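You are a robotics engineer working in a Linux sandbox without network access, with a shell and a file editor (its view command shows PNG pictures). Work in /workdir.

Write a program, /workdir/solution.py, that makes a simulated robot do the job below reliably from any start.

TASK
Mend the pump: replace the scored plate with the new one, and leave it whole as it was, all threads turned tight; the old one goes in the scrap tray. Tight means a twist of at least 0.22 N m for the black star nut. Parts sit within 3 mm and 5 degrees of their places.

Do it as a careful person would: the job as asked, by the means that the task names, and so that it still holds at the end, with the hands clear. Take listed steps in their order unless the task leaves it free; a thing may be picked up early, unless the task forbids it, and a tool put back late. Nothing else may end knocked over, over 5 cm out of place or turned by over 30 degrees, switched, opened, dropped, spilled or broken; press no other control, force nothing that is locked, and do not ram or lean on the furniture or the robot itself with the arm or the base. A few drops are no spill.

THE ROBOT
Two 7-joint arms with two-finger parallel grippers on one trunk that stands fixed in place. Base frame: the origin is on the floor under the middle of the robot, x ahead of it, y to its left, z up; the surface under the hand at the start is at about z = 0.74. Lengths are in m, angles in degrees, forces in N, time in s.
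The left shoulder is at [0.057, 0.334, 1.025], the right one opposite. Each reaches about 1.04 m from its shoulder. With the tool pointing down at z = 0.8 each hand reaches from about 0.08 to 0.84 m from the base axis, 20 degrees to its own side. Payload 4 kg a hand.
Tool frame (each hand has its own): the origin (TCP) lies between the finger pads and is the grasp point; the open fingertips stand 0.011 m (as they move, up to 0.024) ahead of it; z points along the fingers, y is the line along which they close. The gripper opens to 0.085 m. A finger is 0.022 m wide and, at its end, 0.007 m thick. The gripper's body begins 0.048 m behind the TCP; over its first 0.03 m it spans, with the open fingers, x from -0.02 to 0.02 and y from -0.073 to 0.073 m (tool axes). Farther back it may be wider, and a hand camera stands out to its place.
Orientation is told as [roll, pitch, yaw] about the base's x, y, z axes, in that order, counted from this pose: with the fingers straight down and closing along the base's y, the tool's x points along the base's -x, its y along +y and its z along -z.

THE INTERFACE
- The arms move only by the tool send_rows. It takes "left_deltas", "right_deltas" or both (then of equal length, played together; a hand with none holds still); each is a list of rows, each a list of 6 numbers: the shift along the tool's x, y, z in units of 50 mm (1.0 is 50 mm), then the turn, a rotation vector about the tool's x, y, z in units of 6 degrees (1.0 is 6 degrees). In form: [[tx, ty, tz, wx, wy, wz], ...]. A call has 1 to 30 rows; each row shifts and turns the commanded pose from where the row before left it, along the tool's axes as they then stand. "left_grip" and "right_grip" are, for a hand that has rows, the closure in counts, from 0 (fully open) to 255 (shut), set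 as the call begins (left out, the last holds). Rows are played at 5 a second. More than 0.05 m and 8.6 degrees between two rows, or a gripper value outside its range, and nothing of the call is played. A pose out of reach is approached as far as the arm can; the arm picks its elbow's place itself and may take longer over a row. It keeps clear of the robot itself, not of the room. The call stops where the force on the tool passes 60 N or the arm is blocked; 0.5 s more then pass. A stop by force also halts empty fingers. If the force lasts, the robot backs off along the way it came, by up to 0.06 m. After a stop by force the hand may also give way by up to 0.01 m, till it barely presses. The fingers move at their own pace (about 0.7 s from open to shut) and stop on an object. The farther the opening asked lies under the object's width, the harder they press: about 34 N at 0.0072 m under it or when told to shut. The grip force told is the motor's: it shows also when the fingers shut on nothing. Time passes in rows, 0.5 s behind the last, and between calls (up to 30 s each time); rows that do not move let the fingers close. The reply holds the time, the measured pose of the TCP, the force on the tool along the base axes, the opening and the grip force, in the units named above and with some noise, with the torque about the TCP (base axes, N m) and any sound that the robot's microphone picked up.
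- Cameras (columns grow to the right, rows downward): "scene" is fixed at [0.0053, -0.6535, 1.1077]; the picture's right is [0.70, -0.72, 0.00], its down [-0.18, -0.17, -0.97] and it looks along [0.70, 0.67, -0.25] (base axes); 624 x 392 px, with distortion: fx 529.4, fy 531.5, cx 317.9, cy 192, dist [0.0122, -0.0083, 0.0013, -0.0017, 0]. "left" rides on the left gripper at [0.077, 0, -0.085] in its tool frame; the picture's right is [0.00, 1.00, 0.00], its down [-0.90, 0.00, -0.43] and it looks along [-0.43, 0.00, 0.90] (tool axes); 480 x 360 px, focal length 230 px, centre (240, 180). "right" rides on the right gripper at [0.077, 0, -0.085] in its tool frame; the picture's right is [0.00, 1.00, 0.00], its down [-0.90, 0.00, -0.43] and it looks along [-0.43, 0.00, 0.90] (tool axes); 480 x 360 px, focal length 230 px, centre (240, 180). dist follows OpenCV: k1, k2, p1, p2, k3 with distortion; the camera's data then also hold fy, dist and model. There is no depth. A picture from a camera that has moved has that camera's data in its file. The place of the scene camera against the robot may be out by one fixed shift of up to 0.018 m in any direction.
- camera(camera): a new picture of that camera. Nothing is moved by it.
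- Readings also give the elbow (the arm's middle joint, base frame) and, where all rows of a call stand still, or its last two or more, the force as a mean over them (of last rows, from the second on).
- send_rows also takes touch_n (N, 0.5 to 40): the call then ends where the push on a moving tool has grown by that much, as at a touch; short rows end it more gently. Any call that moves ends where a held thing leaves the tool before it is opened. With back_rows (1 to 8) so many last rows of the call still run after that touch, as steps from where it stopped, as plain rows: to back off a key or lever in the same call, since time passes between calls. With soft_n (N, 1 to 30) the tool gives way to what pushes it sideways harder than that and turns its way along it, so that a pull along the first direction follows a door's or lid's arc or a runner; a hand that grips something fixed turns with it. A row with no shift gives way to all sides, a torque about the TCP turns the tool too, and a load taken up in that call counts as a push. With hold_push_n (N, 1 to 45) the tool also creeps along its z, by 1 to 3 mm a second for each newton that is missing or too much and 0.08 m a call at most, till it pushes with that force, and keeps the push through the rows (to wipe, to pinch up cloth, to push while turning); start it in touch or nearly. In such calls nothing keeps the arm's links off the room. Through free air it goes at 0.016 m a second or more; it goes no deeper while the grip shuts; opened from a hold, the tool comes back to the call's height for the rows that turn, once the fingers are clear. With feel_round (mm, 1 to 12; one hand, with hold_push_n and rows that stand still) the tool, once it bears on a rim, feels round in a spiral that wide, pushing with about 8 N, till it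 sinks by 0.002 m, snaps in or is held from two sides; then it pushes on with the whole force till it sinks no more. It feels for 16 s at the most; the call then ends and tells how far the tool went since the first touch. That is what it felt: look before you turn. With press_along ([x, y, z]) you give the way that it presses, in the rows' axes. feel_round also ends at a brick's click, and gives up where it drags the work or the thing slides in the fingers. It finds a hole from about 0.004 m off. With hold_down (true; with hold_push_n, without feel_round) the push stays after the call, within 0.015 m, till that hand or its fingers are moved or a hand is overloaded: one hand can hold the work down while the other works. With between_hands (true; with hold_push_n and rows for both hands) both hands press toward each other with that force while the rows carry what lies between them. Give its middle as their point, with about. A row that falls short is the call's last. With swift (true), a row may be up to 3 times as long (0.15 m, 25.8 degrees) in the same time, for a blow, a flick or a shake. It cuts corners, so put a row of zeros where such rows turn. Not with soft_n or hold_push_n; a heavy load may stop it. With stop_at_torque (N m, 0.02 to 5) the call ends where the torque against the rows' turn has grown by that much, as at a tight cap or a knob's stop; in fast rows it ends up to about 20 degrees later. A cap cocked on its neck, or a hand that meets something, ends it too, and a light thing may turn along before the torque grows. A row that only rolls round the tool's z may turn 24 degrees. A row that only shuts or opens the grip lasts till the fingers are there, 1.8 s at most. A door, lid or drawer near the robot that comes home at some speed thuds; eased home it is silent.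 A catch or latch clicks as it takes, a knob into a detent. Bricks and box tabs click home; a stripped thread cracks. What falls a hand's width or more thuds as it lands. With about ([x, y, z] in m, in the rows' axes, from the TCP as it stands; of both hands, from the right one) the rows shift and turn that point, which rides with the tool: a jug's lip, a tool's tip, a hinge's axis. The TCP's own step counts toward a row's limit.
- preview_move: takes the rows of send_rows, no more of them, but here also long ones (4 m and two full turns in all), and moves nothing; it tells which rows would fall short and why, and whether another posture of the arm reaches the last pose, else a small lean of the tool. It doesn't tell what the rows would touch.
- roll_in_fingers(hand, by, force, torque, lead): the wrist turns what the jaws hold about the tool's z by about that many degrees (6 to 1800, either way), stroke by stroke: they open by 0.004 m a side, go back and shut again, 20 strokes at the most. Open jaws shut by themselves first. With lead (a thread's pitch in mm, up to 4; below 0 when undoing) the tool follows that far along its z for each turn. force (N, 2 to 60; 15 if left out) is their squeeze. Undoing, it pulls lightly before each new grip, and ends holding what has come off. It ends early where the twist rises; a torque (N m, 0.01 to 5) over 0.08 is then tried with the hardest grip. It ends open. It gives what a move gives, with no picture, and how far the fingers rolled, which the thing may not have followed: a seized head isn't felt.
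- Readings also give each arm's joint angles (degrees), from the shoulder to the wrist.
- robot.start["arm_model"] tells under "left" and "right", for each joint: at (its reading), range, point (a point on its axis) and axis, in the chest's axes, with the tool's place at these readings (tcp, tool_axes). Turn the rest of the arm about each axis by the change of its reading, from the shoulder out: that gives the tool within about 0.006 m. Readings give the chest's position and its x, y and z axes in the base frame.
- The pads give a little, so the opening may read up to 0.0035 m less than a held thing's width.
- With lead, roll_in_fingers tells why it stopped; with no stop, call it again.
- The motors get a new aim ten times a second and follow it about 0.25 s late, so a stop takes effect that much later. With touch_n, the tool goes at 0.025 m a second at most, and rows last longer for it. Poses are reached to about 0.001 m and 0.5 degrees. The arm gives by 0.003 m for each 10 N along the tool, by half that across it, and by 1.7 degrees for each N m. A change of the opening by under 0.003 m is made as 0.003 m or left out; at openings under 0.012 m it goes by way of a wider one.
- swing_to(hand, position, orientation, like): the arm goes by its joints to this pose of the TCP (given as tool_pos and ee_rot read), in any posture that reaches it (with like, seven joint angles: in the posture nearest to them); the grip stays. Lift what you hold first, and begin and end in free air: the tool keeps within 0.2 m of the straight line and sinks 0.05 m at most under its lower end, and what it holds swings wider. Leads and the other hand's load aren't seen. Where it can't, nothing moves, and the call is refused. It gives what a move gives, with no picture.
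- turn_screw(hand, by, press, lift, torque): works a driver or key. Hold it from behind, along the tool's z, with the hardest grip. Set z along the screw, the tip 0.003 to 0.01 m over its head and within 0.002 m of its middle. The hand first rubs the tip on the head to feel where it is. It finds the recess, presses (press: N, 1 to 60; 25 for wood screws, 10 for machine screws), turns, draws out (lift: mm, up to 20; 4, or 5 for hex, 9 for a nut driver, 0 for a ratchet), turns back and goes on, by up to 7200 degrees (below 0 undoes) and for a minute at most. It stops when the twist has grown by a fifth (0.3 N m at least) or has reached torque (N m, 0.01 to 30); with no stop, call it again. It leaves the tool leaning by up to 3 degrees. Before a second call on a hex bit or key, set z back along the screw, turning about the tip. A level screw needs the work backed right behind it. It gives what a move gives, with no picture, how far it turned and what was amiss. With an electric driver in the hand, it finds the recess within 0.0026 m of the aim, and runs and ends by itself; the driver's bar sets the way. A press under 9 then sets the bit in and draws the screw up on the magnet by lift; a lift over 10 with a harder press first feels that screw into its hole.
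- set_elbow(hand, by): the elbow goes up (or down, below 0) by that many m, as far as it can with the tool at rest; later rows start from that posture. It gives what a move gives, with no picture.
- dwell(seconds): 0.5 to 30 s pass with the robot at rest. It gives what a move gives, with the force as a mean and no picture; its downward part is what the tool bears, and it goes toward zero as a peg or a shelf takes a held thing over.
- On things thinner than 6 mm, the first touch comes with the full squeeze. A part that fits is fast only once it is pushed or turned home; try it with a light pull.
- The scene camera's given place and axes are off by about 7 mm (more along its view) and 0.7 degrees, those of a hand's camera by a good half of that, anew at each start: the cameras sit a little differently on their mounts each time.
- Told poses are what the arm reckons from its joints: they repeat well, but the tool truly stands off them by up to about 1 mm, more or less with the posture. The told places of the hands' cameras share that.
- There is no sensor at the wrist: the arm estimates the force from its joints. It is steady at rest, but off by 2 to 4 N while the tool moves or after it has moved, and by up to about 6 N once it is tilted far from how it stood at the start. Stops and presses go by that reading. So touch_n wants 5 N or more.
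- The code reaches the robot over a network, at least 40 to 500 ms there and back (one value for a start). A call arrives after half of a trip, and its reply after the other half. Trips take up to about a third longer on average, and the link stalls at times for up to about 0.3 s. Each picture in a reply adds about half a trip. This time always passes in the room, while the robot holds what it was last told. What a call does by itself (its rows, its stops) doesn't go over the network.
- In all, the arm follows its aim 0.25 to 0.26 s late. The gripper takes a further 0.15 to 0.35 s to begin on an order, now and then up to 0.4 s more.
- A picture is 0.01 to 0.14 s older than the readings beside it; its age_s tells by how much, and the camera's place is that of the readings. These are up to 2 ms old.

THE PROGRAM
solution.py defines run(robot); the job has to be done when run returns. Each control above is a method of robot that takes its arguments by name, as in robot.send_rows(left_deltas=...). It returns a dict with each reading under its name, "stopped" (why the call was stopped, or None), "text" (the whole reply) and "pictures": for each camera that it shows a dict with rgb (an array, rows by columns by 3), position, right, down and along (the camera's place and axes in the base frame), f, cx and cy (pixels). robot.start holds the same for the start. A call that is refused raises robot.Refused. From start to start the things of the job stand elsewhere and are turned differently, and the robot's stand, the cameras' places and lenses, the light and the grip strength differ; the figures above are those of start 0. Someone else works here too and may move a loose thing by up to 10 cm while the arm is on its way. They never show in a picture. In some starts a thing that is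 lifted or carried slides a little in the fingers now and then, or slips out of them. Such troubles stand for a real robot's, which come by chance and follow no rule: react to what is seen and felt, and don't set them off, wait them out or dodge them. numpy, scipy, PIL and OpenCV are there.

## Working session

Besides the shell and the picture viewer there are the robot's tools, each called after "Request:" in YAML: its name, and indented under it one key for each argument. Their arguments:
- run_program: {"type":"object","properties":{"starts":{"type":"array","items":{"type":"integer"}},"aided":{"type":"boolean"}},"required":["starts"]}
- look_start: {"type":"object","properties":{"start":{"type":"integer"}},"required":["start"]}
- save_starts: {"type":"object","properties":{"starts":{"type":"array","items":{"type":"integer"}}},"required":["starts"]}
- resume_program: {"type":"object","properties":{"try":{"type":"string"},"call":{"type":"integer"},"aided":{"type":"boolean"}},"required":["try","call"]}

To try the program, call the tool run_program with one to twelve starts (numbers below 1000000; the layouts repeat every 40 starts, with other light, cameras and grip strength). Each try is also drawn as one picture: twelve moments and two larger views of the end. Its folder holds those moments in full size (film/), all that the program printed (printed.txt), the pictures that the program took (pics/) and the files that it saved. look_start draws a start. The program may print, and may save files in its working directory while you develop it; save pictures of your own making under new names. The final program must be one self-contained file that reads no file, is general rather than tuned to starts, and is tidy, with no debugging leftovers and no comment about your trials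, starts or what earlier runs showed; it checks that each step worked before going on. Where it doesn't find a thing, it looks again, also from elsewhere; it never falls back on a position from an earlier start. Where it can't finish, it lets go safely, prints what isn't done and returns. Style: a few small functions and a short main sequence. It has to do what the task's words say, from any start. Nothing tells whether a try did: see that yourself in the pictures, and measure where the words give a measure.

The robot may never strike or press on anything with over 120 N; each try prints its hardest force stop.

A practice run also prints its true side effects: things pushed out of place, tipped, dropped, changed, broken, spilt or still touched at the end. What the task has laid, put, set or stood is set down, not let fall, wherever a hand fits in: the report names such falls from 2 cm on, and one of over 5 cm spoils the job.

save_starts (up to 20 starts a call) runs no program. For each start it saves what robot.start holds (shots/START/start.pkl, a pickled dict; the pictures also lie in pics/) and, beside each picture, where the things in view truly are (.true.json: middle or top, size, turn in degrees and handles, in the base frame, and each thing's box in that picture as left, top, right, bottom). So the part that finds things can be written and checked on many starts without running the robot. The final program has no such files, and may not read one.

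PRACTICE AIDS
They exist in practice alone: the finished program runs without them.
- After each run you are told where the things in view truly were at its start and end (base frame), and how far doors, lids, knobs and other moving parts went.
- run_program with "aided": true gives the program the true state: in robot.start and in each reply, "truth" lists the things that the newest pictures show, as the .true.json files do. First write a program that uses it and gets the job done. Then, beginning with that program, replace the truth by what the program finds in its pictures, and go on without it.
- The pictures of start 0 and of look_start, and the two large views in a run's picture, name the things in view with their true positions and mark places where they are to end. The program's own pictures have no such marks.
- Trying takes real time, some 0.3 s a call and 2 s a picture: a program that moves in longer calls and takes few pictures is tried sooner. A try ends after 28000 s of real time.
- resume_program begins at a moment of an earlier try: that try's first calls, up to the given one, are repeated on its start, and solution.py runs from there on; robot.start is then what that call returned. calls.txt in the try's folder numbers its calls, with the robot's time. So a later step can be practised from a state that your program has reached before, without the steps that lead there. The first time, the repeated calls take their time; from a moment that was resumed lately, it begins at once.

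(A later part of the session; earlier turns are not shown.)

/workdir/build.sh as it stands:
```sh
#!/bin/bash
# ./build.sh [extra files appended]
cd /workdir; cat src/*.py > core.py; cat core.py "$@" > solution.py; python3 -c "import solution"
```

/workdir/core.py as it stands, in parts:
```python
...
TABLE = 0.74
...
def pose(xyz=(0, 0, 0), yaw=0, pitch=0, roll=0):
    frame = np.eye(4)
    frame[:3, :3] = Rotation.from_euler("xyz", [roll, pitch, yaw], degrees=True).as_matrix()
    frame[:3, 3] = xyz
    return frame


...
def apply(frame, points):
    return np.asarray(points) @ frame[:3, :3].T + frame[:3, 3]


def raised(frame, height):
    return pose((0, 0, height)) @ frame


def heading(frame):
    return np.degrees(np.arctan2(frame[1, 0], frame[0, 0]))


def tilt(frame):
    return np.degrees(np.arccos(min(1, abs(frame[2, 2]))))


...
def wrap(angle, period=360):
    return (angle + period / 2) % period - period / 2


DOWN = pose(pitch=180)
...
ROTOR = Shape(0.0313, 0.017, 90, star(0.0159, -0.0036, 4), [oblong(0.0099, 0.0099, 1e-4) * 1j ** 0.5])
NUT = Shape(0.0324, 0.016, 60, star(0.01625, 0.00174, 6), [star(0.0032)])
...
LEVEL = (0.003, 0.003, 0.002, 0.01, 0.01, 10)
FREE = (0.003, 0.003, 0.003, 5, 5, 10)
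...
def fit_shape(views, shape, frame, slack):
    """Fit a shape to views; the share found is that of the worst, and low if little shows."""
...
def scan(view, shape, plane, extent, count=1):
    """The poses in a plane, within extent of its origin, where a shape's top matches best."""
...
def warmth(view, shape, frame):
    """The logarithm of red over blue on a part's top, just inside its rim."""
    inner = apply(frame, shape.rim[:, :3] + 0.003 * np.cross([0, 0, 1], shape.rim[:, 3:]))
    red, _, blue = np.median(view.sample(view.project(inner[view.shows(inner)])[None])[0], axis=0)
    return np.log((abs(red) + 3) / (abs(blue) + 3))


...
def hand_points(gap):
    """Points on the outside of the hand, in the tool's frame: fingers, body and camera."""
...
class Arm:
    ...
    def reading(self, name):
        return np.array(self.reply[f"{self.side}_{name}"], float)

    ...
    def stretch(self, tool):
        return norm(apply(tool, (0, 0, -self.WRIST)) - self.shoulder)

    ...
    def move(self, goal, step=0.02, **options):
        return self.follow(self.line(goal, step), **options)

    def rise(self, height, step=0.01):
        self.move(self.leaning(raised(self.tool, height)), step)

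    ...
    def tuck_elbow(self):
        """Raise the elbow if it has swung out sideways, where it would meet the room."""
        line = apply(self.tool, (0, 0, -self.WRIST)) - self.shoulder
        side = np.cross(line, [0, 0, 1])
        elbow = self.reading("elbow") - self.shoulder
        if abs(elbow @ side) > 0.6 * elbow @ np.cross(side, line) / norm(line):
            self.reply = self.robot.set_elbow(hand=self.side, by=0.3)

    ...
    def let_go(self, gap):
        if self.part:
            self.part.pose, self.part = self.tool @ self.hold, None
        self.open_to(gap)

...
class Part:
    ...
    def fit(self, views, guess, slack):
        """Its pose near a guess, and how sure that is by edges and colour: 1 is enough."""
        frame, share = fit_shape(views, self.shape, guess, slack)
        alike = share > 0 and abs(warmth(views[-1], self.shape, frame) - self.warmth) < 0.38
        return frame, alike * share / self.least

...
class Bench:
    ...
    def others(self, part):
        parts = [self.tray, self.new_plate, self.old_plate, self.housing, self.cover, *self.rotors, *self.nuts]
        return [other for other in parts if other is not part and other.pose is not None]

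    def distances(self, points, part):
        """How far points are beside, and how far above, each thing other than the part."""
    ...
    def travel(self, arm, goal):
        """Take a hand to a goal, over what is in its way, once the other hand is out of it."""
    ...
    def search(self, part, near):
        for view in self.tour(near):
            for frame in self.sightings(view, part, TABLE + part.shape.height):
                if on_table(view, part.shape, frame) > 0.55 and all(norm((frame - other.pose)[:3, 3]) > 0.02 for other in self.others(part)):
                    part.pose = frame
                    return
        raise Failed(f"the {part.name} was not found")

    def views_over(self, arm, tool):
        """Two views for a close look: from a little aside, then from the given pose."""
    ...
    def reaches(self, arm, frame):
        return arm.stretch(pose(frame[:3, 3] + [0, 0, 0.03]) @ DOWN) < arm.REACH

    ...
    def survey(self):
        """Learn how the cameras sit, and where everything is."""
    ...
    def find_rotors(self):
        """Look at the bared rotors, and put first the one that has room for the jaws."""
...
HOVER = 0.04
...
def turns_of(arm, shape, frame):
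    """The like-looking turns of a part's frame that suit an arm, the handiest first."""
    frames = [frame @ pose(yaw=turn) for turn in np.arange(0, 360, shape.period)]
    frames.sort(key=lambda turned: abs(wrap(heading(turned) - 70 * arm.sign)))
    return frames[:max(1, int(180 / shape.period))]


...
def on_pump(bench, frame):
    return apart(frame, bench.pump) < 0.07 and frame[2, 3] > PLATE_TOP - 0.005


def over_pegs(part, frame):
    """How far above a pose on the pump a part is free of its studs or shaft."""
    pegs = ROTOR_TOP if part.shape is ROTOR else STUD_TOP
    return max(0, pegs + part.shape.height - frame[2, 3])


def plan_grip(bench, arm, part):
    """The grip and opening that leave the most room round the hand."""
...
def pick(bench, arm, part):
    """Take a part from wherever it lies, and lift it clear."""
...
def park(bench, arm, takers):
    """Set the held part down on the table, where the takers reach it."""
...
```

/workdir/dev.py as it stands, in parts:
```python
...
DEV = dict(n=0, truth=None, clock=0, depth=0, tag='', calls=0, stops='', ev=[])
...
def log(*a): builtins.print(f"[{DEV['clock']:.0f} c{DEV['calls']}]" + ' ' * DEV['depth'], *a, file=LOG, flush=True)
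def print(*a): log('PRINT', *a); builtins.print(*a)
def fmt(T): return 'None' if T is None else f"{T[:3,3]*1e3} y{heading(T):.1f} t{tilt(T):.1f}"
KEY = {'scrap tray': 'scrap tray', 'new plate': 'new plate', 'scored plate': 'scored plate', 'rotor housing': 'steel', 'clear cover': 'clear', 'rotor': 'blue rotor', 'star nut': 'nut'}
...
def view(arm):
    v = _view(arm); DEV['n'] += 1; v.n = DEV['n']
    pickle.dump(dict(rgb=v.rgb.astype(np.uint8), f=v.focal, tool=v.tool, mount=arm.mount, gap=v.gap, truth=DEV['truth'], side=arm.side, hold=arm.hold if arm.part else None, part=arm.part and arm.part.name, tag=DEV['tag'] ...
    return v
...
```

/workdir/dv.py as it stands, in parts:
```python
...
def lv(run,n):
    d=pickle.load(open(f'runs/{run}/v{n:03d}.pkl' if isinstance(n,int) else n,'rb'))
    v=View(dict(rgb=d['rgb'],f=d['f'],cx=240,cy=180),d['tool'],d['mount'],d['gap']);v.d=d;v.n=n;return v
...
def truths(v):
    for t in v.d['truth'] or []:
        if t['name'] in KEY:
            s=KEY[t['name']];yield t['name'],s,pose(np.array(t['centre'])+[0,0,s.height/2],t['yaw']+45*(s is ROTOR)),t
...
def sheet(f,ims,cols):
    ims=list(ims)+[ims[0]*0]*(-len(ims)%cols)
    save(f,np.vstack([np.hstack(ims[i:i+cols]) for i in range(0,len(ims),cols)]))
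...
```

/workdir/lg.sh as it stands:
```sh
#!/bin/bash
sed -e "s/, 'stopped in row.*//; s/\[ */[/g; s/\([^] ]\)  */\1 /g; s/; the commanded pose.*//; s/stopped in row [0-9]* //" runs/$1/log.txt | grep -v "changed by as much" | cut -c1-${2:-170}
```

View /workdir/v/a.png

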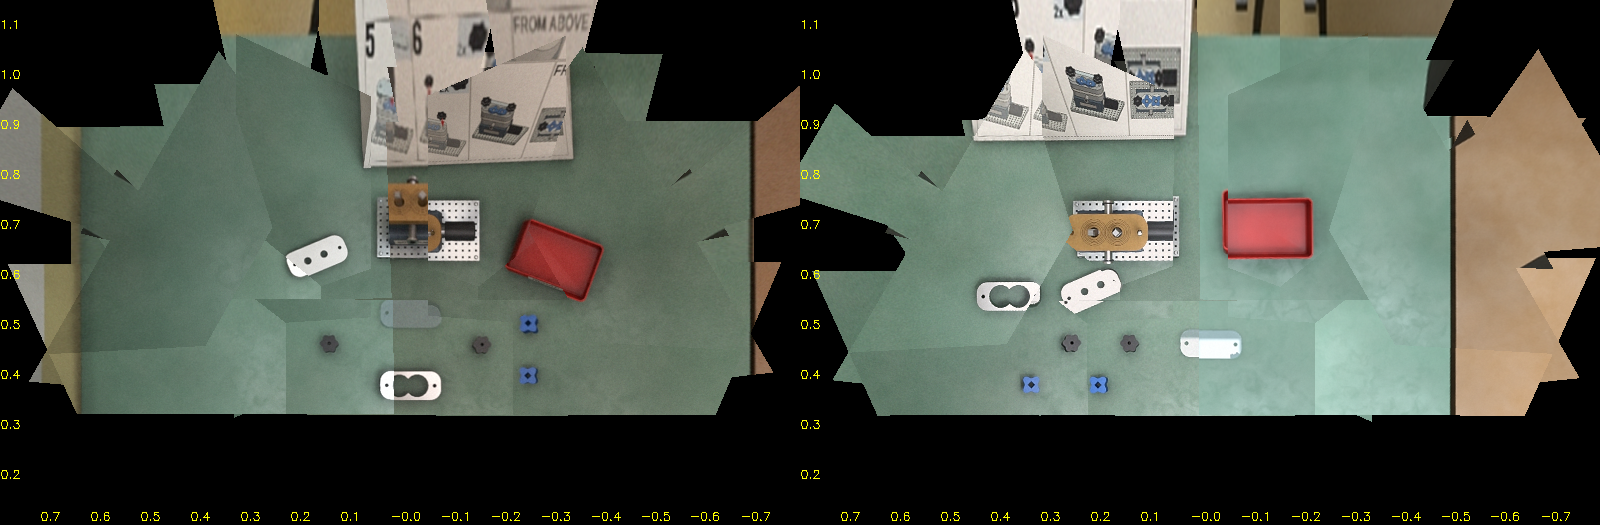

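```bash
cd /workdir
cat > dev_drop.py <<'EOF'
rng = np.random.default_rng()
def look_at(bench, arm, part, tool):
    tool = raised(tool, HOVER)
    while not on_pump(bench, part.pose) and np.maximum(*bench.distances(apply(tool, hand_points(arm.gap)), part)).min() < 0.008: tool = raised(tool, 0.01)
    views = bench.views_over(arm, tool)
    fits = [part.fit(views, g, LEVEL) for g in (part.pose, scan(views[-1], part.shape, part.pose, 0.02)[0])]
    frame, sure = max(fits, key=lambda f: f[1])
    if sure > 0.7: part.pose = frame
def around(bench, arm, tag):
    DEV['tag'] = tag; seen = {}
    for yaw in (0, 90, 180, 270):
        tool = pose((*bench.pump[:2, 3], 0.95), yaw * arm.sign) @ DOWN
        try: bench.travel(arm, tool)
        except Failed: pass
        v = arm.view()
        for t in DEV['truth']:
            if 'centre' in t: seen[t['name'], tuple(t['centre'])] = t
    DEV['tag'] = ''
    return list(seen.values())
def drops(bench, part, arm):
    for k in range(3):
        pick(bench, arm, part)
        r, a = rng.uniform(0.002, 0.075), np.radians(180 + rng.uniform(-75, 75))
        goal = pose((r * np.cos(a), r * np.sin(a), over_pegs(part, part.home) + 0.019)) @ turns_of(arm, part.shape, part.home)[0] @ pose(yaw=rng.uniform(-150, 150) * r)
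        bench.travel(arm, goal @ inv(arm.hold))
        arm.let_go(arm.OPEN); arm.robot.dwell(seconds=1.5); arm.rise(0.05)
        things = around(bench, arm, f"drop {part.name}")
        c = [t for t in things if KEY[part.name] in t['name'] and all(norm(np.array(t['centre'])[:2] - o.pose[:2, 3]) > 0.006 or abs(t['centre'][2] + o.shape.height / 2 - o.pose[2, 3]) > 0.006 for o in bench.others(part) if o.name == part.name)]
        if not c: log('DROP', part.name, f'r {r*1e3:.0f} unseen', DEV['n'] - 3); part.pose = None; return
        t = min(c, key=lambda t: norm(np.array(t['centre'])[:2] - goal[:2, 3]))
        log('DROP', part.name, f'r {r*1e3:.0f}', 'rel', (np.array(t['centre']) - [*bench.pump[:2, 3], TABLE]) * 1e3, 'yaw', t['yaw'], 'tilt', t['tilt'], 'v', DEV['n'] - 3)
        part.pose = pose(np.array(t['centre']) + [0, 0, part.shape.height / 2], t['yaw'] + 45 * (part.shape is ROTOR))
        if 3 < t['tilt'] < 177: return
        tool, gap = plan_grip(bench, arm, part)
        if not on_pump(bench, part.pose) and (np.maximum(*bench.distances(apply(tool, hand_points(gap)), part)).min() < 0.002 or not bench.reaches(arm, part.pose)): return
        if on_pump(bench, part.pose) and part.shape is NUT: part.pose = raised(part.pose, 0); break
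    pick(bench, arm, part); park(bench, arm, [arm])
_uns = unscrew
def unscrew(arm):
    if not DEV.get('loose'): _uns(arm)
    DEV['loose'] = True
def _run(robot):
    bench = Bench(robot); bench.survey()
    for part in (*bench.nuts, bench.cover, bench.housing, None, None, bench.old_plate, bench.new_plate):
        if part is None:
            if not DEV.get('rot'): bench.find_rotors(); DEV['rot'] = list(bench.rotors)
            part = DEV['rot'].pop(0)
        DEV['loose'] = False
        arm = part.arm if part is not bench.new_plate else bench.arms[0]
        try: drops(bench, part, arm)
        except Lost as e:
            log('left', part.name, e)
            if arm.part: arm.let_go(arm.OPEN)
            arm.rise(0.05)
EOF
./build.sh dev.py dev_drop.py
```

```text
(no output)
```

Request:
run_program:
  starts: [1,5,6,8,10,17,18,19,22,24,33,36]
  aided: true

```text
start 1: the program ran to its end; ended at 886 s after 287 calls; force stops 0; side effects: none; picture: runs/014_start1/film.png
truly, at the start (base frame, m): new plate middle [0.451, 0.15, 0.745], turned -176.0 degrees; blue rotor middle [0.64, 0.037, 0.834], turned -90.0 degrees; blue rotor middle [0.64, 0.003, 0.834], turned -45.0 degrees; steel rotor housing middle [0.64, 0.02, 0.834], turned -90.0 degrees; clear pump cover middle [0.64, 0.02, 0.849], turned -90.0 degrees; black star nut middle [0.64, 0.07, 0.863], turned -90.0 degrees; black star nut middle [0.64, -0.03, 0.863], turned -90.0 degrees; scored plate middle [0.64, 0.02, 0.82], turned -90.0 degrees; pump scrap top [0.699, -0.233, 0.744], turned -50.0 degrees; scrap tray middle [0.699, -0.233, 0.755], turned -50.0 degrees
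truly, at the end (base frame, m): new plate middle [0.451, 0.15, 0.745], turned -176.0 degrees; blue rotor middle [0.64, 0.037, 0.834], turned -88.0 degrees; blue rotor middle [0.64, 0.003, 0.834], turned -38.0 degrees; steel rotor housing middle [0.636, -0.049, 0.83], turned -69.0 degrees; clear pump cover middle [0.543, -0.006, 0.752], turned -70.0 degrees; black star nut middle [0.279, -0.056, 0.756], turned -32.0 degrees; scored plate middle [0.641, 0.02, 0.82], turned -90.0 degrees; batter pump leaflet middle [0.818, 0.102, 0.873], turned -90.0 degrees; scrap tray middle [0.699, -0.233, 0.755], turned -50.0 degrees
on.py", line 951, in run
    try: _run(Spy(robot))
         ~~~~^^^^^^^^^^^^
  File "solution.py", line 999, in _run
    if not DEV.get('rot'): bench.find_rotors(); DEV['rot'] = list(bench.rotors)
                           ~~~~~~~~~~~~~~~~~^^
  File "solution.py", line 614, in find_rotors
    raise Failed("a rotor was not found on its shaft")
<run_path>.Failed: a rotor was not found on its shaft

start 5: the program ran to its end; ended at 1201 s after 420 calls; force stops 0; side effects: none; picture: runs/014_start5/film.png
truly, at the start (base frame, m): new plate middle [0.553, 0.224, 0.745], turned -54.0 degrees; blue rotor middle [0.69, 0.087, 0.834], turned -90.0 degrees; blue rotor middle [0.69, 0.053, 0.834], turned -45.0 degrees; steel rotor housing middle [0.69, 0.07, 0.834], turned -90.0 degrees; clear pump cover middle [0.69, 0.07, 0.849], turned -90.0 degrees; black star nut middle [0.69, 0.12, 0.863], turned -90.0 degrees; black star nut middle [0.69, 0.02, 0.863], turned -90.0 degrees; scored plate middle [0.69, 0.07, 0.82], turned -90.0 degrees; pump scrap top [0.688, -0.222, 0.744], turned -101.0 degrees; scrap tray middle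 [0.688, -0.222, 0.755], turned -101.0 degrees
truly, at the end (base frame, m):

start 6: the program ran to its end; ended at 1092 s after 378 calls; force stops 0; side effects: pump worn was dropped, not set down; picture: runs/014_start6/film.png
truly, at the start (base frame, m): new plate middle [0.61, 0.259, 0.745], turned 4.0 degrees; blue rotor middle [0.64, 0.087, 0.834], turned -90.0 degrees; blue rotor middle [0.64, 0.053, 0.834], turned -45.0 degrees; steel rotor housing middle [0.64, 0.07, 0.834], turned -90.0 degrees; clear pump cover middle [0.64, 0.07, 0.849], turned -90.0 degrees; black star nut middle [0.64, 0.12, 0.863], turned -90.0 degrees; black star nut middle [0.64, 0.02, 0.863], turned -90.0 degrees; scored plate middle [0.64, 0.07, 0.82], turned -90.0 degrees; pump scrap top [0.624, -0.171, 0.744], turned -56.0 degrees
truly, at the end (base frame, m):

start 8: the program ran to its end; ended at 1390 s after 571 calls; force stops 0; side effects: pump worn was dropped, not set down; picture: runs/014_start8/film.png
truly, at the start (base frame, m): new plate middle [0.579, 0.208, 0.745], turned 38.0 degrees; blue rotor middle [0.69, 0.087, 0.834], turned -90.0 degrees; blue rotor middle [0.69, 0.053, 0.834], turned -45.0 degrees; steel rotor housing middle [0.69, 0.07, 0.834], turned -90.0 degrees; clear pump cover middle [0.69, 0.07, 0.849], turned -90.0 degrees; black star nut middle [0.69, 0.12, 0.863], turned -90.0 degrees; black star nut middle [0.69, 0.02, 0.863], turned -90.0 degrees; scored plate middle [0.69, 0.07, 0.82], turned -90.0 degrees; pump scrap top [0.651, -0.164, 0.744], turned -81.0 degrees; scrap tray middle [0.651, -0.164, 0.755], turned -81.0 degrees; batter pump leaflet middle [0.879, 0.195, 0.873], turned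 -99.0 degrees
truly, at the end (base frame, m):

start 10: the program ran to its end; ended at 1145 s after 494 calls; force stops 0; side effects: pump worn was dropped, not set down; picture: runs/014_start10/film.png
truly, at the start (base frame, m): new plate middle [0.572, 0.244, 0.745], turned -180.0 degrees; blue rotor middle [0.64, 0.037, 0.834], turned -90.0 degrees; blue rotor middle [0.64, 0.003, 0.834], turned -45.0 degrees; steel rotor housing middle [0.64, 0.02, 0.834], turned -90.0 degrees; clear pump cover middle [0.64, 0.02, 0.849], turned -90.0 degrees; black star nut middle [0.64, 0.07, 0.863], turned -90.0 degrees; black star nut middle [0.64, -0.03, 0.863], turned -90.0 degrees; scored plate middle [0.64, 0.02, 0.82], turned -90.0 degrees; pump scrap top [0.669, -0.249, 0.744], turned -58.0 degrees; scrap tray middle [0.669, -0.249, 0.755], turned -58.0 degrees
truly, at the end (base frame, m): new plate middle [0.553, 0.008, 0.763], turned -100.0 degrees; blue rotor middle [0.431, 0.11, 0.749], turned -59.0 degrees; blue rotor middle [0.607, -0.13, 0.749], turned 109.0 degrees; steel rotor housing middle [0.547, 0.015, 0.749], turned -93.0 degrees; clear pump cover middle [0.504, 0.16, 0.746], turned -145.0 degrees; black star nut middle [0.597, 0.167, 0.748], turned -23.0 degrees; scored plate middle [0.501, 0.06, 0.755], turned -102.0 degrees; pump scrap top [0.669, -0.249, 0.744], turned -58.0 degrees; scrap tray middle [0.669, -0.249, 0.755], turned -58.0 degrees; batter pump leaflet middle [0.898, 0.043, 0.873], turned -91.0 degrees

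start 17: the program ran to its end; ended at 964 s after 323 calls; force stops 0; side effects: none; picture: runs/014_start17/film.png
truly, at the start (base frame, m): new plate middle [0.491, 0.179, 0.745], turned 39.0 degrees; blue rotor middle [0.64, 0.137, 0.834], turned -90.0 degrees; blue rotor middle [0.64, 0.103, 0.834], turned -45.0 degrees; steel rotor housing middle [0.64, 0.12, 0.834], turned -90.0 degrees; clear pump cover middle [0.64, 0.12, 0.849], turned -90.0 degrees; black star nut middle [0.64, 0.17, 0.863], turned -90.0 degrees; black star nut middle [0.64, 0.07, 0.863], turned -90.0 degrees; scored plate middle [0.64, 0.12, 0.82], turned -90.0 degrees; pump scrap top [0.655, -0.18, 0.744], turned -62.0 degrees; scrap tray middle [0.655, -0.18, 0.755], turned -62.0 degrees; batter pump leaflet middle [0.852, 0.229, 0.873], turned -102.0 degrees
truly, at the end (base frame, m): new plate middle [0.49, 0.182, 0.745], turned 36.0 degrees; blue rotor middle [0.64, 0.137, 0.834], turned -90.0 degrees; blue rotor middle [0.64, 0.103, 0.834], turned -45.0 degrees; steel rotor housing middle [0.504, 0.105, 0.757], turned 180.0 degrees; clear pump cover middle [0.489, 0.055, 0.746], turned -146.0 degrees; black star nut middle [0.38, 0.239, 0.748], turned 120.0 degrees; black star nut middle [0.375, 0.055, 0.748], turned -93.0 degrees; scored plate middle [0.641, 0.12, 0.82], turned -90.0 degrees; pump scrap top [0.655, -0.18, 0.744], turned -62.0 degrees; batter pump leaflet middle [0.852, 0.229, 0.873], turned -102.0 degrees; scrap tray middle [0.655, -0.18, 0.755], turned -62.0 degrees
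on.py", line 951, in run
    try: _run(Spy(robot))
         ~~~~^^^^^^^^^^^^
  File "solution.py", line 999, in _run
    if not DEV.get('rot'): bench.find_rotors(); DEV['rot'] = list(bench.rotors)
                           ~~~~~~~~~~~~~~~~~^^
  File "solution.py", line 614, in find_rotors
    raise Failed("a rotor was not found on its shaft")
<run_path>.Failed: a rotor was not found on its shaft

start 18: the program ran to its end; ended at 1031 s after 377 calls; force stops 0; side effects: pump rotor1 on the floor; pump worn was dropped, not set down; picture: runs/014_start18/film.png
truly, at the start (base frame, m): new plate middle [0.572, 0.215, 0.745], turned 47.0 degrees; blue rotor middle [0.64, 0.037, 0.834], turned -90.0 degrees; blue rotor middle [0.64, 0.003, 0.834], turned -45.0 degrees; steel rotor housing middle [0.64, 0.02, 0.834], turned -90.0 degrees; clear pump cover middle [0.64, 0.02, 0.849], turned -90.0 degrees; black star nut middle [0.64, 0.07, 0.863], turned -90.0 degrees; black star nut middle [0.64, -0.03, 0.863], turned -90.0 degrees; scored plate middle [0.64, 0.02, 0.82], turned -90.0 degrees; pump scrap top [0.646, -0.229, 0.744], turned -90.0 degrees; scrap tray middle [0.646, -0.229, 0.755], turned -90.0 degrees
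truly, at the end (base frame, m):

start 19: the program ran to its end; ended at 48 s after 34 calls; force stops 0; side effects: none; picture: runs/014_start19/film.png
truly, at the start (base frame, m): new plate middle [0.64, 0.292, 0.745], turned -146.0 degrees; blue rotor middle [0.64, 0.037, 0.834], turned -90.0 degrees; blue rotor middle [0.64, 0.003, 0.834], turned -45.0 degrees; steel rotor housing middle [0.64, 0.02, 0.834], turned -90.0 degrees; clear pump cover middle [0.64, 0.02, 0.849], turned -90.0 degrees; black star nut middle [0.64, 0.07, 0.863], turned -90.0 degrees; black star nut middle [0.64, -0.03, 0.863], turned -90.0 degrees; scored plate middle [0.64, 0.02, 0.82], turned -90.0 degrees; pump scrap top [0.642, -0.259, 0.744], turned -119.0 degrees; scrap tray middle [0.642, -0.259, 0.755], turned -119.0 degrees
truly, at the end (base frame, m): new plate middle [0.64, 0.292, 0.745], turned -146.0 degrees; blue rotor middle [0.64, 0.037, 0.834], turned -90.0 degrees; blue rotor middle [0.64, 0.003, 0.834], turned -45.0 degrees; steel rotor housing middle [0.64, 0.02, 0.834], turned -90.0 degrees; clear pump cover middle [0.64, 0.02, 0.849], turned -90.0 degrees; black star nut middle [0.64, 0.07, 0.863], turned -90.0 degrees; black star nut middle [0.64, -0.03, 0.863], turned -90.0 degrees; scored plate middle [0.64, 0.02, 0.82], turned -90.0 degrees; pump scrap top [0.642, -0.259, 0.744], turned -119.0 degrees; batter pump leaflet middle [0.909, 0.02, 0.873], turned -90.0 degrees; scrap tray middle [0.642, -0.259, 0.755], turned -119.0 degrees
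", line 567, in measure_pump
    views = self.views_over(arm, over)
  File "solution.py", line 550, in views_over
    self.travel(arm, stop)
    ~~~~~~~~~~~^^^^^^^^^^^
  File "solution.py", line 912, in g
    r = f(*a, **k)
  File "solution.py", line 521, in travel
    raise Failed(f"the {arm.side} hand could not get where it had to")
<run_path>.Failed: the left hand could not get where it had to

start 22: the program ran to its end; ended at 1217 s after 518 calls; force stops 0; side effects: pump nut1 on the floor; pump worn was dropped, not set down; picture: runs/014_start22/film.png
truly, at the start (base frame, m): new plate middle [0.522, 0.238, 0.745], turned 78.0 degrees; blue rotor middle [0.64, 0.037, 0.834], turned -90.0 degrees; blue rotor middle [0.64, 0.003, 0.834], turned -45.0 degrees; steel rotor housing middle [0.64, 0.02, 0.834], turned -90.0 degrees; clear pump cover middle [0.64, 0.02, 0.849], turned -90.0 degrees; black star nut middle [0.64, 0.07, 0.863], turned -90.0 degrees; black star nut middle [0.64, -0.03, 0.863], turned -90.0 degrees; scored plate middle [0.64, 0.02, 0.82], turned -90.0 degrees; pump scrap top [0.666, -0.255, 0.744], turned -117.0 degrees; scrap tray middle [0.666, -0.255, 0.755], turned -117.0 degrees; batter pump leaflet middle [0.867, 0.103, 0.873], turned -85.0 degrees
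truly, at the end (base frame, m):

start 24: the program ran to its end; ended at 1056 s after 423 calls; force stops 0; side effects: pump worn was dropped, not set down; picture: runs/014_start24/film.png
truly, at the start (base frame, m): new plate middle [0.517, 0.176, 0.745], turned -42.0 degrees; blue rotor middle [0.64, 0.137, 0.834], turned -90.0 degrees; blue rotor middle [0.64, 0.103, 0.834], turned -45.0 degrees; steel rotor housing middle [0.64, 0.12, 0.834], turned -90.0 degrees; clear pump cover middle [0.64, 0.12, 0.849], turned -90.0 degrees; black star nut middle [0.64, 0.17, 0.863], turned -90.0 degrees; black star nut middle [0.64, 0.07, 0.863], turned -90.0 degrees; scored plate middle [0.64, 0.12, 0.82], turned -90.0 degrees; pump scrap top [0.642, -0.148, 0.744], turned -95.0 degrees; scrap tray middle [0.642, -0.148, 0.755], turned -95.0 degrees
truly, at the end (base frame, m): new plate middle [0.517, 0.177, 0.745], turned -42.0 degrees; blue rotor middle [0.534, 0.138, 0.766], turned 128.0 degrees; blue rotor middle [0.556, 0.114, 0.754], turned -97.0 degrees; steel rotor housing middle [0.425, 0.13, 0.759], turned -142.0 degrees; clear pump cover middle [0.494, 0.112, 0.752], turned -70.0 degrees; black star nut middle [0.348, 0.028, 0.748], turned 144.0 degrees; scored plate middle [0.558, 0.002, 0.753], turned -106.0 degrees; pump scrap top [0.642, -0.148, 0.744], turned -95.0 degrees; batter pump leaflet middle [0.831, 0.215, 0.873], turned -87.0 degrees; scrap tray middle [0.642, -0.148, 0.755], turned -95.0 degrees

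start 33: the program ran to its end; ended at 909 s after 299 calls; force stops 0; side effects: pump nut1 on the floor; pump worn was dropped, not set down; picture: runs/014_start33/film.png
truly, at the start (base frame, m): new plate middle [0.55, 0.15, 0.745], turned -19.0 degrees; blue rotor middle [0.64, 0.037, 0.834], turned -90.0 degrees; blue rotor middle [0.64, 0.003, 0.834], turned -45.0 degrees; steel rotor housing middle [0.64, 0.02, 0.834], turned -90.0 degrees; clear pump cover middle [0.64, 0.02, 0.849], turned -90.0 degrees; black star nut middle [0.64, 0.07, 0.863], turned -90.0 degrees; black star nut middle [0.64, -0.03, 0.863], turned -90.0 degrees; scored plate middle [0.64, 0.02, 0.82], turned -90.0 degrees; pump scrap top [0.681, -0.223, 0.744], turned -126.0 degrees; scrap tray middle [0.681, -0.223, 0.755], turned -126.0 degrees
truly, at the end (base frame, m): new plate middle [0.548, 0.154, 0.745], turned -21.0 degrees; blue rotor middle [0.633, 0.123, 0.756], turned -81.0 degrees; blue rotor middle [0.56, 0.062, 0.756], turned -137.0 degrees; steel rotor housing middle [0.51, 0.031, 0.749], turned -22.0 degrees; clear pump cover middle [0.54, 0.131, 0.756], turned -127.0 degrees; black star nut middle [0.629, 0.156, 0.748], turned -169.0 degrees; scored plate middle [0.48, -0.002, 0.756], turned -22.0 degrees; pump scrap top [0.681, -0.223, 0.744], turned -126.0 degrees; scrap tray middle [0.681, -0.223, 0.755], turned -126.0 degrees; batter pump leaflet middle [0.916, 0.007, 0.873], turned -90.0 degrees

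start 36: the program ran to its end; ended at 1080 s after 392 calls; force stops 0; side effects: none; picture: runs/014_start36/film.png
truly, at the start (base frame, m): new plate middle [0.562, 0.235, 0.745], turned -12.0 degrees; blue rotor middle [0.64, 0.137, 0.834], turned -90.0 degrees; blue rotor middle [0.64, 0.103, 0.834], turned -45.0 degrees; steel rotor housing middle [0.64, 0.12, 0.834], turned -90.0 degrees; clear pump cover middle [0.64, 0.12, 0.849], turned -90.0 degrees; black star nut middle [0.64, 0.17, 0.863], turned -90.0 degrees; black star nut middle [0.64, 0.07, 0.863], turned -90.0 degrees; scored plate middle [0.64, 0.12, 0.82], turned -90.0 degrees; pump scrap top [0.69, -0.186, 0.744], turned -120.0 degrees; scrap tray middle [0.69, -0.186, 0.755], turned -120.0 degrees
truly, at the end (base frame, m): new plate middle [0.562, 0.235, 0.745], turned -12.0 degrees; blue rotor middle [0.64, 0.137, 0.834], turned -90.0 degrees; blue rotor middle [0.64, 0.103, 0.834], turned -45.0 degrees; steel rotor housing middle [0.438, 0.131, 0.749], turned -130.0 degrees; clear pump cover middle [0.554, 0.13, 0.753], turned -106.0 degrees; black star nut middle [0.408, 0.2, 0.756], turned 157.0 degrees; black star nut middle [0.511, 0.159, 0.748], turned 174.0 degrees; scored plate middle [0.64, 0.12, 0.82], turned -90.0 degrees; pump scrap top [0.69, -0.186, 0.744], turned -120.0 degrees; batter pump leaflet middle [0.832, 0.182, 0.873], turned -85.0 degrees; scrap tray middle [0.69, -0.186, 0.755], turned -120.0 degrees
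on.py", line 951, in run
    try: _run(Spy(robot))
         ~~~~^^^^^^^^^^^^
  File "solution.py", line 999, in _run
    if not DEV.get('rot'): bench.find_rotors(); DEV['rot'] = list(bench.rotors)
                           ~~~~~~~~~~~~~~~~~^^
  File "solution.py", line 614, in find_rotors
    raise Failed("a rotor was not found on its shaft")
<run_path>.Failed: a rotor was not found on its shaft
```

```bash
cd /workdir; for d in runs/014_start*; do grep -h "DROP" $d/log.txt | sed "s/^.*DROP/${d#runs/014_start}/; s/\[ */[/; s/  */ /g; s/\. / /g; s/\.\]/]/"; done > drops.txt; python3 - <<'EOF'
import re,collections
rows=collections.defaultdict(list)
for l in open('/workdir/drops.txt'):
    m=re.match(r'(\d+) (.*) r (\d+) (?:rel \[(.*)\] yaw (\S+) tilt (\S+) v (\d+)|unseen (\d+))',l)
    s,n,r=m.group(1,2,3)
    if m.group(4):
        x,y,z=[round(float(a)) for a in m.group(4).split()]
        rows[n].append((int(r),f"r{r}:{x},{y},{z}"+(f" T{m.group(6)}" if int(m.group(6)) else '')))
    else: rows[n].append((int(r),f'r{r}:unseen'))
for n in rows: print(n,' | '.join(t for _,t in sorted(rows[n])))
EOF
./lg.sh 014_start19 | tail -22 | grep -v "^ " | head -12
```

```text
star nut r9:-1,50,123 | r9:-14,-26,131 T90 | r11:-97,173,16 T90 | r13:-234,44,8 T180 | r20:-6,31,123 | r21:-160,-107,8 | r22:-13,29,123 | r24:-55,240,8 | r25:-110,44,8 T180 | r27:-128,-75,8 T180 | r27:-18,122,10 T17 | r29:-24,-35,123 | r33:-143,32,16 T90 | r34:-213,113,8 T180 | r35:-26,-29,123 | r35:-305,-62,8 T180 | r35:-350,-46,8 | r39:-13,-13,123 T180 | r39:-203,452,8 | r40:-361,-76,16 T90 | r40:-86,-34,8 T180 | r44:-354,-28,8 | r47:-429,-55,8 T180 | r49:-14,4,123 | r49:-160,-262,8 T180 | r50:-8,113,8 | r51:-168,153,8 T180 | r53:-193,114,8 | r53:-52,-57,149 T2 | r55:-354,42,8 T180 | r61:-25,-7,123 | r66:-408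,-8,16 T90 | r67:-133,19,8 | r70:-129,10,8 T180 | r71:-20,104,8 | r72:-70,-198,8 | r75:-40,113,151
clear cover r4:-6,0,125 T42 | r4:-91,13,13 T10 | r9:-203,59,17 T168 | r9:-8,2,146 | r23:-39,52,72 T76 | r24:0,-1,109 | r28:0,-1,109 | r35:-154,-102,6 | r37:-191,120,13 T7 | r42:0,0,109 | r44:-259,-53,6 | r50:-1,0,109 | r55:-98,99,15 T172 | r58:-226,-14,6 | r60:-117,10,16 T171 | r62:-150,5,6 T180 | r72:-1,0,109
rotor housing r7:-217,-45,9 | r13:-195,-19,9 | r26:-214,10,19 T170 | r28:-156,-10,10 T179 | r35:-104,-3,9 | r36:-130,10,9 | r40:-164,2,9 | r42:0,0,94 | r43:-218,-51,9 T180 | r47:-252,-145,9 | r53:-136,-15,17 T16 | r55:-208,59,16 T164 | r64:-222,20,9 | r68:-141,169,20 T177 | r70:-157,-24,9 | r73:-124,107,26 T165 | r74:-159,42,9 T180
rotor r3:-1,17,94 | r17:-1,-17,94 | r18:-146,77,19 T180 | r19:-156,-8,9 | r20:-84,-7,14 T21 | r22:-77,42,16 T90 | r24:-7,102,16 T90 | r29:-106,17,26 T90 | r29:-85,-115,9 | r34:-233,43,14 T171 | r42:-363,43,16 T90 | r47:0,-18,94 | r54:-97,-126,9 | r57:unseen | r65:unseen | r68:-208,66,9 T180 | r71:unseen | r73:0,17,94 | r74:-209,38,9
scored plate r15:0,0,80 | r18:-136,28,5 | r20:-1,0,80 | r36:-173,84,8 T176 | r39:-160,-23,16 T26 | r39:-90,7,13 T171 | r43:-82,-119,13 T12 | r55:-294,44,5 | r62:0,-1,80 | r64:-138,-69,5 T180
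new plate r28:-31,190,5 | r35:-69,224,5 | r36:-149,160,5 | r64:-48,-41,144
<run_path>.Failed: the left hand could not get where it had to

[48 c34] END
```

```bash
cd /workdir && grep "^\[" runs/014_start19/log.txt | tail -14 | cut -c1-200; grep -h "travel Failed" runs/014_start*/log.txt | wc -l; grep -n "DROP" runs/014_start5/log.txt | cut -c1-120 | head -12
```

```text
[2 c1]   * set_elbow {'hand': 'left', 'by': 0.3} {}
[13 c11] > fit_mount share 0.91
[13 c11] > calibrate left True [-2.1  1.8  7.2] [-0.3 -0.6 -0.5]
[25 c21] > fit_mount share 0.94
[25 c21] > calibrate right True [ 0.6 -0.   0.8] [-0.3 -0.5 -0. ]
[25 c21] search scrap tray
[31 c24]  > fit scrap tray v[1] sure2.22 sh0.66 w0.94 [ 643.4 -255.4  770. ] y60.7 t0.0 err[ 1.4  3.6 -0. ]
[31 c24] > search [ 643.4 -255.4  770. ] y60.7 t0.0 err[ 1.4  3.6 -0. ]
[44 c30] > fit star nut v[2] sure1.20 sh0.66 w0.05 [639.1 -29.5 871. ] y0.5 t0.0 err[-0.9  0.5 -0. ]
[44 c30] > fit star nut v[2] sure1.41 sh0.77 w0.05 [638.9  69.4 871. ] y0.8 t0.0 err[-1.1 -0.6 -0. ]
[45 c31]   * set_elbow {'hand': 'left', 'by': 0.3} {}
[48 c34] !! travel Failed('the left hand could not get where it had to')
[48 c34] Traceback (most recent call last):
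[48 c34] END
1
28:[347 c75] DROP star nut r 11 rel [-96.9 172.7  16. ] yaw -60.0 tilt 90 v 9
41:[640 c114] DROP star nut r 47 rel [-428.9  -55.3    8. ] yaw 60.0 tilt 180 v 15
48:[702 c146] DROP star nut r 72 rel [ -69.9 -198.3    8. ] yaw -122.0 tilt 0 v 21
54:[759 c177] DROP clear cover r 35 rel [-153.9 -102.3    6. ] yaw 12.0 tilt 0 v 27
60:[822 c209] DROP clear cover r 23 rel [-38.9  51.7  72. ] yaw 108.0 tilt 76 v 33
65:[878 c239] DROP rotor housing r 13 rel [-194.9  -19.3    9. ] yaw -45.0 tilt 0 v 39
71:[935 c270] DROP rotor housing r 73 rel [-123.9  106.7   26. ] yaw 142.0 tilt 165 v 45
78:[998 c306] DROP rotor r 34 rel [-232.9   42.7   14. ] yaw -38.0 tilt 171 v 53
85:[1057 c338] DROP rotor r 73 rel [ 0.1 16.7 94. ] yaw -90.0 tilt 0 v 59
104:[1173 c405] DROP new plate r 36 rel [-148.9  159.7    5. ] yaw -62.0 tilt 0 v 71
```

```bash
cd /workdir && cat > t5.py <<'EOF'
def run(robot):
    b=Bench(robot);a=b.arms[0]
    def st(t): builtins.print(t,fmt(a.tool@DOWN),a.reading('joint angles'),a.reading('elbow')*1e3, round(a.stretch(a.tool),3))
    st('start')
    a.tuck_elbow(); st('tuck'); builtins.print(a.reply['text'].splitlines()[-3:])
    g=pose((0.602,0.04,0.956),90)@DOWN
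    a.move(g);st('mv');builtins.print([l for l in a.reply['text'].splitlines() if not l.startswith(('left_','right_','chest','clock'))])
EOF
./build.sh dev.py t5.py; python3 dv.py 014_start5 33 34 35 36 59 60 61 62
```

```text
(no output)
```

Request:
resume_program:
  try: "014_start19"
  call: 30
  aided: true

```text
start 19: the program ran to its end; ended at 46 s after 2 calls; force stops 0; side effects: none; picture: runs/015_start19/film.png
truly, at the start (base frame, m): new plate middle [0.64, 0.292, 0.745], turned -146.0 degrees; blue rotor middle [0.64, 0.037, 0.834], turned -90.0 degrees; blue rotor middle [0.64, 0.003, 0.834], turned -45.0 degrees; steel rotor housing middle [0.64, 0.02, 0.834], turned -90.0 degrees; clear pump cover middle [0.64, 0.02, 0.849], turned -90.0 degrees; black star nut middle [0.64, 0.07, 0.863], turned -90.0 degrees; black star nut middle [0.64, -0.03, 0.863], turned -90.0 degrees; scored plate middle [0.64, 0.02, 0.82], turned -90.0 degrees; pump scrap top [0.642, -0.259, 0.744], turned -119.0 degrees; scrap tray middle [0.642, -0.259, 0.755], turned -119.0 degrees
truly, at the end (base frame, m): new plate middle [0.64, 0.292, 0.745], turned -146.0 degrees; blue rotor middle [0.64, 0.037, 0.834], turned -90.0 degrees; blue rotor middle [0.64, 0.003, 0.834], turned -45.0 degrees; steel rotor housing middle [0.64, 0.02, 0.834], turned -90.0 degrees; clear pump cover middle [0.64, 0.02, 0.849], turned -90.0 degrees; black star nut middle [0.64, 0.07, 0.863], turned -90.0 degrees; black star nut middle [0.64, -0.03, 0.863], turned -90.0 degrees; scored plate middle [0.64, 0.02, 0.82], turned -90.0 degrees; pump scrap top [0.642, -0.259, 0.744], turned -119.0 degrees; batter pump leaflet middle [0.909, 0.02, 0.873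], turned -90.0 degrees; scrap tray middle [0.642, -0.259, 0.755], turned -119.0 degrees
start [626.8  63.7 994.6] y0.3 t14.7 [175.4 -59.9  92.6  68.1  74.3  92.1 115.9] [ 420.9  347.  1241. ] 0.622
tuck [626.9  63.9 994.8] y0.3 t14.8 [175.3 -59.3  93.7  68.2  73.3  91.3 116.1] [ 418.   347.1 1244.9] 0.621
['right_elbow: [0.1648, -0.4132, 1.4242]', 'chest position: [-0.0, 0.0001, 1.0248]', 'chest axes: [[1.0, 0.0, 0.0], [0.0, 1.0, 0.0], [0.0, 0.0, 1.0]]']
mv [626.8  63.7 994.6] y0.8 t14.8 [175.5 -59.3  93.8  68.1  73.3  91.4 115.7] [ 418.   345.8 1245.2] 0.622
['left hand out of reach, approached as far as the arm can: row 1 (row 1: joint 1 at its end (1 is at the shoulder); short by 0.004 m and 7.0 degrees)', "left joints allow a turn about the tool's z of: [60.0, -290.0]"]
```

View /workdir/v/a.png

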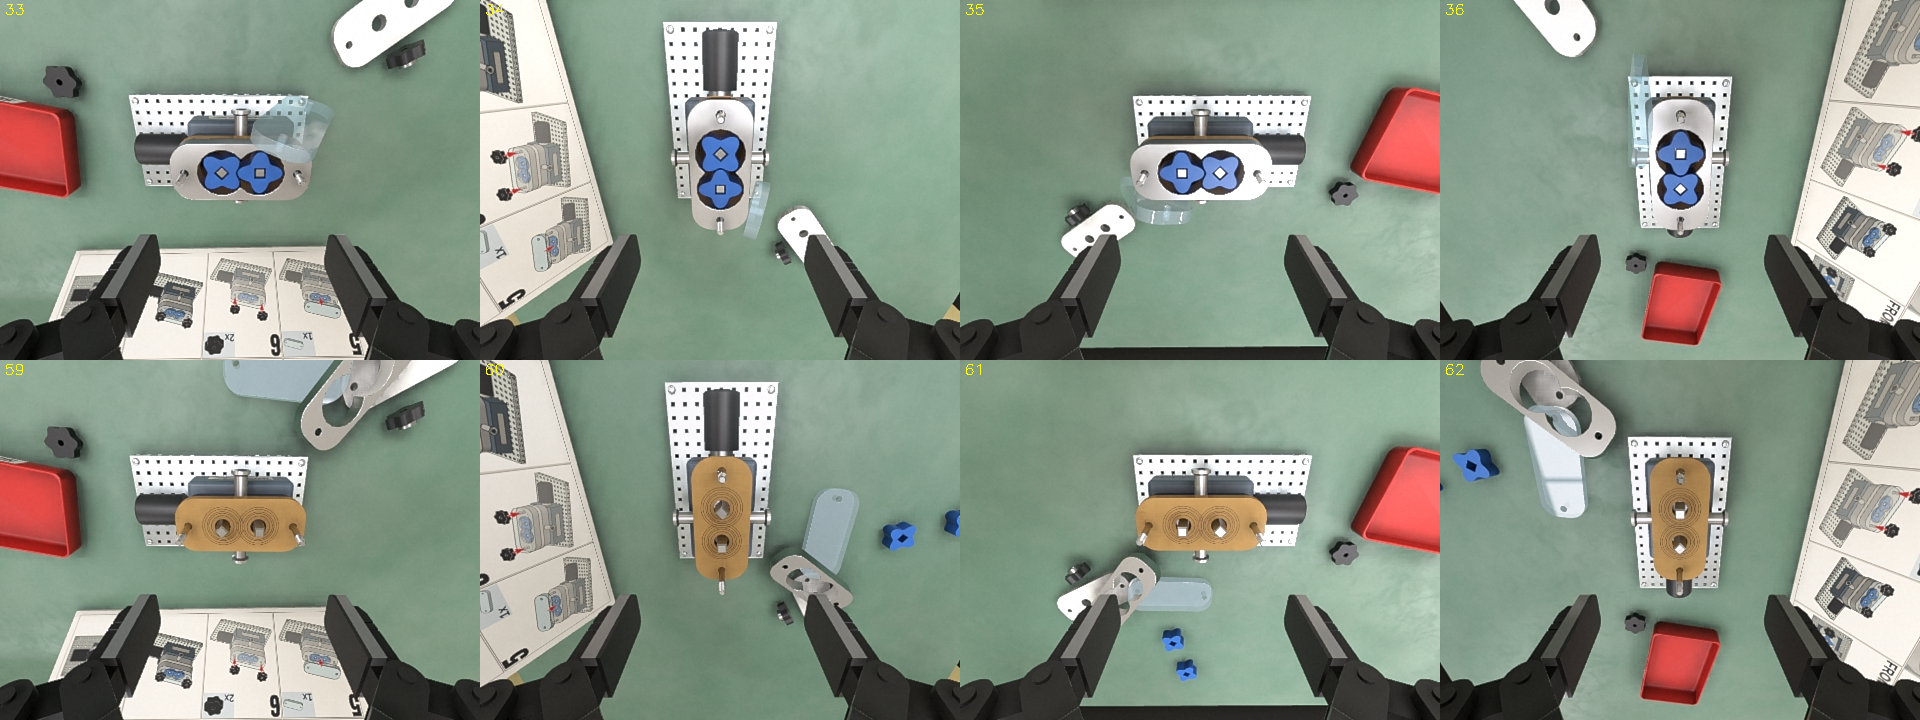

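```bash
cd /workdir
cat > ev2.py <<'EOF'
# close-look accuracy on saved pairs
from dv import *
import re,collections
NAME={'new plate':'new plate','scored plate':'scored plate','rotor housing':'steel rotor housing','clear cover':'clear pump cover','rotor':'blue rotor','star nut':'black star nut'}
def pairs():
    for d in sorted(glob.glob('runs/012_start*')):
        run=d[5:];seen=collections.Counter()
        for l in open(d+'/log.txt'):
            m=re.search(r'> fit (.*) v\[(\d+)(?:, (\d+))?\] sure(\S+) \S+ \S+ \[(.*?)\] y(\S+)',l)
            if not m or m.group(1) not in NAME: continue
            vs=[lv(run,int(n)) for n in m.group(2,3) if n]
            held=vs[0].d['part']==m.group(1)
            if len(vs)==1 and not held: continue
            at=np.array(m.group(5).split(),float)/1e3
            c=[(s,T,t) for k,s,T,t in truths(vs[-1]) if k==NAME[m.group(1)] and norm(T[:3,3]-at)<.012 and t['tilt']<3]
            if not c: continue
            kind=m.group(1)+(' held' if held else ' pump' if at[2]>.8 else ' table')
            seen[kind]+=1
            if seen[kind]<=2: yield run,kind,vs,c[0][0],c[0][1]
if __name__=='__main__':
    R=collections.defaultdict(list)
    for run,kind,vs,s,T in pairs():
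        held='held' in kind
        g=min((T@pose(yaw=a) for a in np.arange(0,360,s.period)),key=lambda f:abs(wrap(heading(f)-heading(vs[-1].tool@DOWN))))
        if s is NUT: g=pose(T[:3,3],heading(scan(vs[-1],s,g,0.004)[0]))
        f,sh=fit_shape(vs,s,g@pose((.001,.0005,0)),(0.003,0.003,0.001,0.2,3,5) if held else FREE)
        e=(vs[-1].tool@DOWN)[:3,:3].T@(f-T)[:3,3]*1e3
        R[kind].append([*e,tilt(f),sh,warmth(vs[-1],s,f)])
    for k in sorted(R):
        a=np.array(R[k]);print('%-20s n%2d'%(k,len(a)),'mean',a[:,:3].mean(0),'sd',a[:,:3].std(0),'tilt %.1f/%.1f'%(a[:,3].mean(),a[:,3].max()),'sh %.2f/%.2f'%(a[:,4].mean(),a[:,4].min()),'w %.2f..%.2f'%(a[:,5].min(),a[:,5].max()))
EOF
./build.sh; python3 ev2.py
python3 - <<'EOF'
from dv import *
ims=[]
for run,n,c,k in (('012_start3',90,(242,184),8),('012_start3',91,(240,230),5),('012_start3',82,(242,184),8),('014_start5',33,(405,55),10)):
    v=lv(run,n);h=200//k
    ims.append(cv2.resize(np.clip(v.rgb[c[1]-h:c[1]+h,c[0]-h:c[0]+h]*1.6,0,255).astype(np.uint8),(400,400),interpolation=cv2.INTER_CUBIC))
sheet('v/a.png',ims,4)
EOF
```

```text
clear cover held     n13 mean [0.01 0.14 0.31] sd [0.36 0.32 0.45] tilt 0.4/1.1 sh 0.95/0.88 w -0.26..-0.07
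clear cover pump     n16 mean [0.1  0.2  0.13] sd [0.49 0.28 0.49] tilt 1.0/2.1 sh 0.70/0.58 w -0.19..-0.01
clear cover table    n 5 mean [ 0.6  -0.08  0.1 ] sd [0.42 0.19 0.17] tilt 0.7/1.1 sh 0.92/0.87 w -0.21..-0.12
new plate held       n10 mean [-0.24  0.22  0.66] sd [0.72 0.29 0.65] tilt 0.3/0.7 sh 0.96/0.92 w -0.03..0.04
new plate pump       n 8 mean [-0.14 -0.06  0.51] sd [0.9  0.27 0.57] tilt 0.8/1.2 sh 0.71/0.67 w -0.02..0.05
new plate table      n10 mean [ 0.22 -0.07  0.54] sd [0.52 0.53 0.59] tilt 0.7/1.1 sh 0.92/0.78 w -0.04..0.07
rotor held           n18 mean [-0.02  0.06  0.15] sd [0.39 0.39 0.38] tilt 1.0/1.5 sh 0.87/0.79 w -1.02..-0.60
rotor housing held   n13 mean [-0.1   0.06  0.07] sd [0.43 0.41 0.38] tilt 0.5/1.0 sh 0.88/0.85 w -0.08..0.09
rotor housing pump   n13 mean [0.35 0.1  0.01] sd [0.52 0.33 0.51] tilt 0.6/0.9 sh 0.84/0.72 w -0.05..0.11
rotor housing table  n 5 mean [ 0.37  0.15 -0.1 ] sd [0.46 0.15 0.28] tilt 0.8/1.4 sh 0.97/0.94 w -0.01..0.07
rotor pump           n18 mean [ 0.6   0.14 -0.15] sd [0.67 0.3  0.82] tilt 1.0/1.9 sh 0.84/0.77 w -1.16..-0.79
rotor table          n 8 mean [ 0.6  -0.11 -0.25] sd [0.36 0.38 0.34] tilt 1.2/1.6 sh 0.95/0.93 w -1.20..-1.07
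scored plate held    n13 mean [ 0.08 -0.2   0.5 ] sd [0.55 0.34 0.41] tilt 0.4/0.7 sh 0.98/0.95 w 0.62..0.82
scored plate pump    n 9 mean [0.2 0.2 0.8] sd [0.36 0.4  0.91] tilt 1.0/1.6 sh 0.72/0.58 w 0.64..0.81
scored plate table   n14 mean [ 0.55 -0.41  0.53] sd [0.52 0.48 0.63] tilt 0.7/1.3 sh 0.97/0.91 w 0.62..0.84
star nut held        n24 mean [ 0.19  0.02 -0.15] sd [0.47 0.45 0.22] tilt 0.6/1.5 sh 0.64/0.54 w -0.06..0.17
star nut pump        n24 mean [ 0.38  0.1  -0.62] sd [0.61 0.29 0.93] tilt 2.5/5.8 sh 0.69/0.61 w -0.12..0.11
star nut table       n 7 mean [ 1.05 -0.18 -0.73] sd [0.4  0.46 0.54] tilt 1.1/4.0 sh 0.74/0.67 w -0.08..0.02
```

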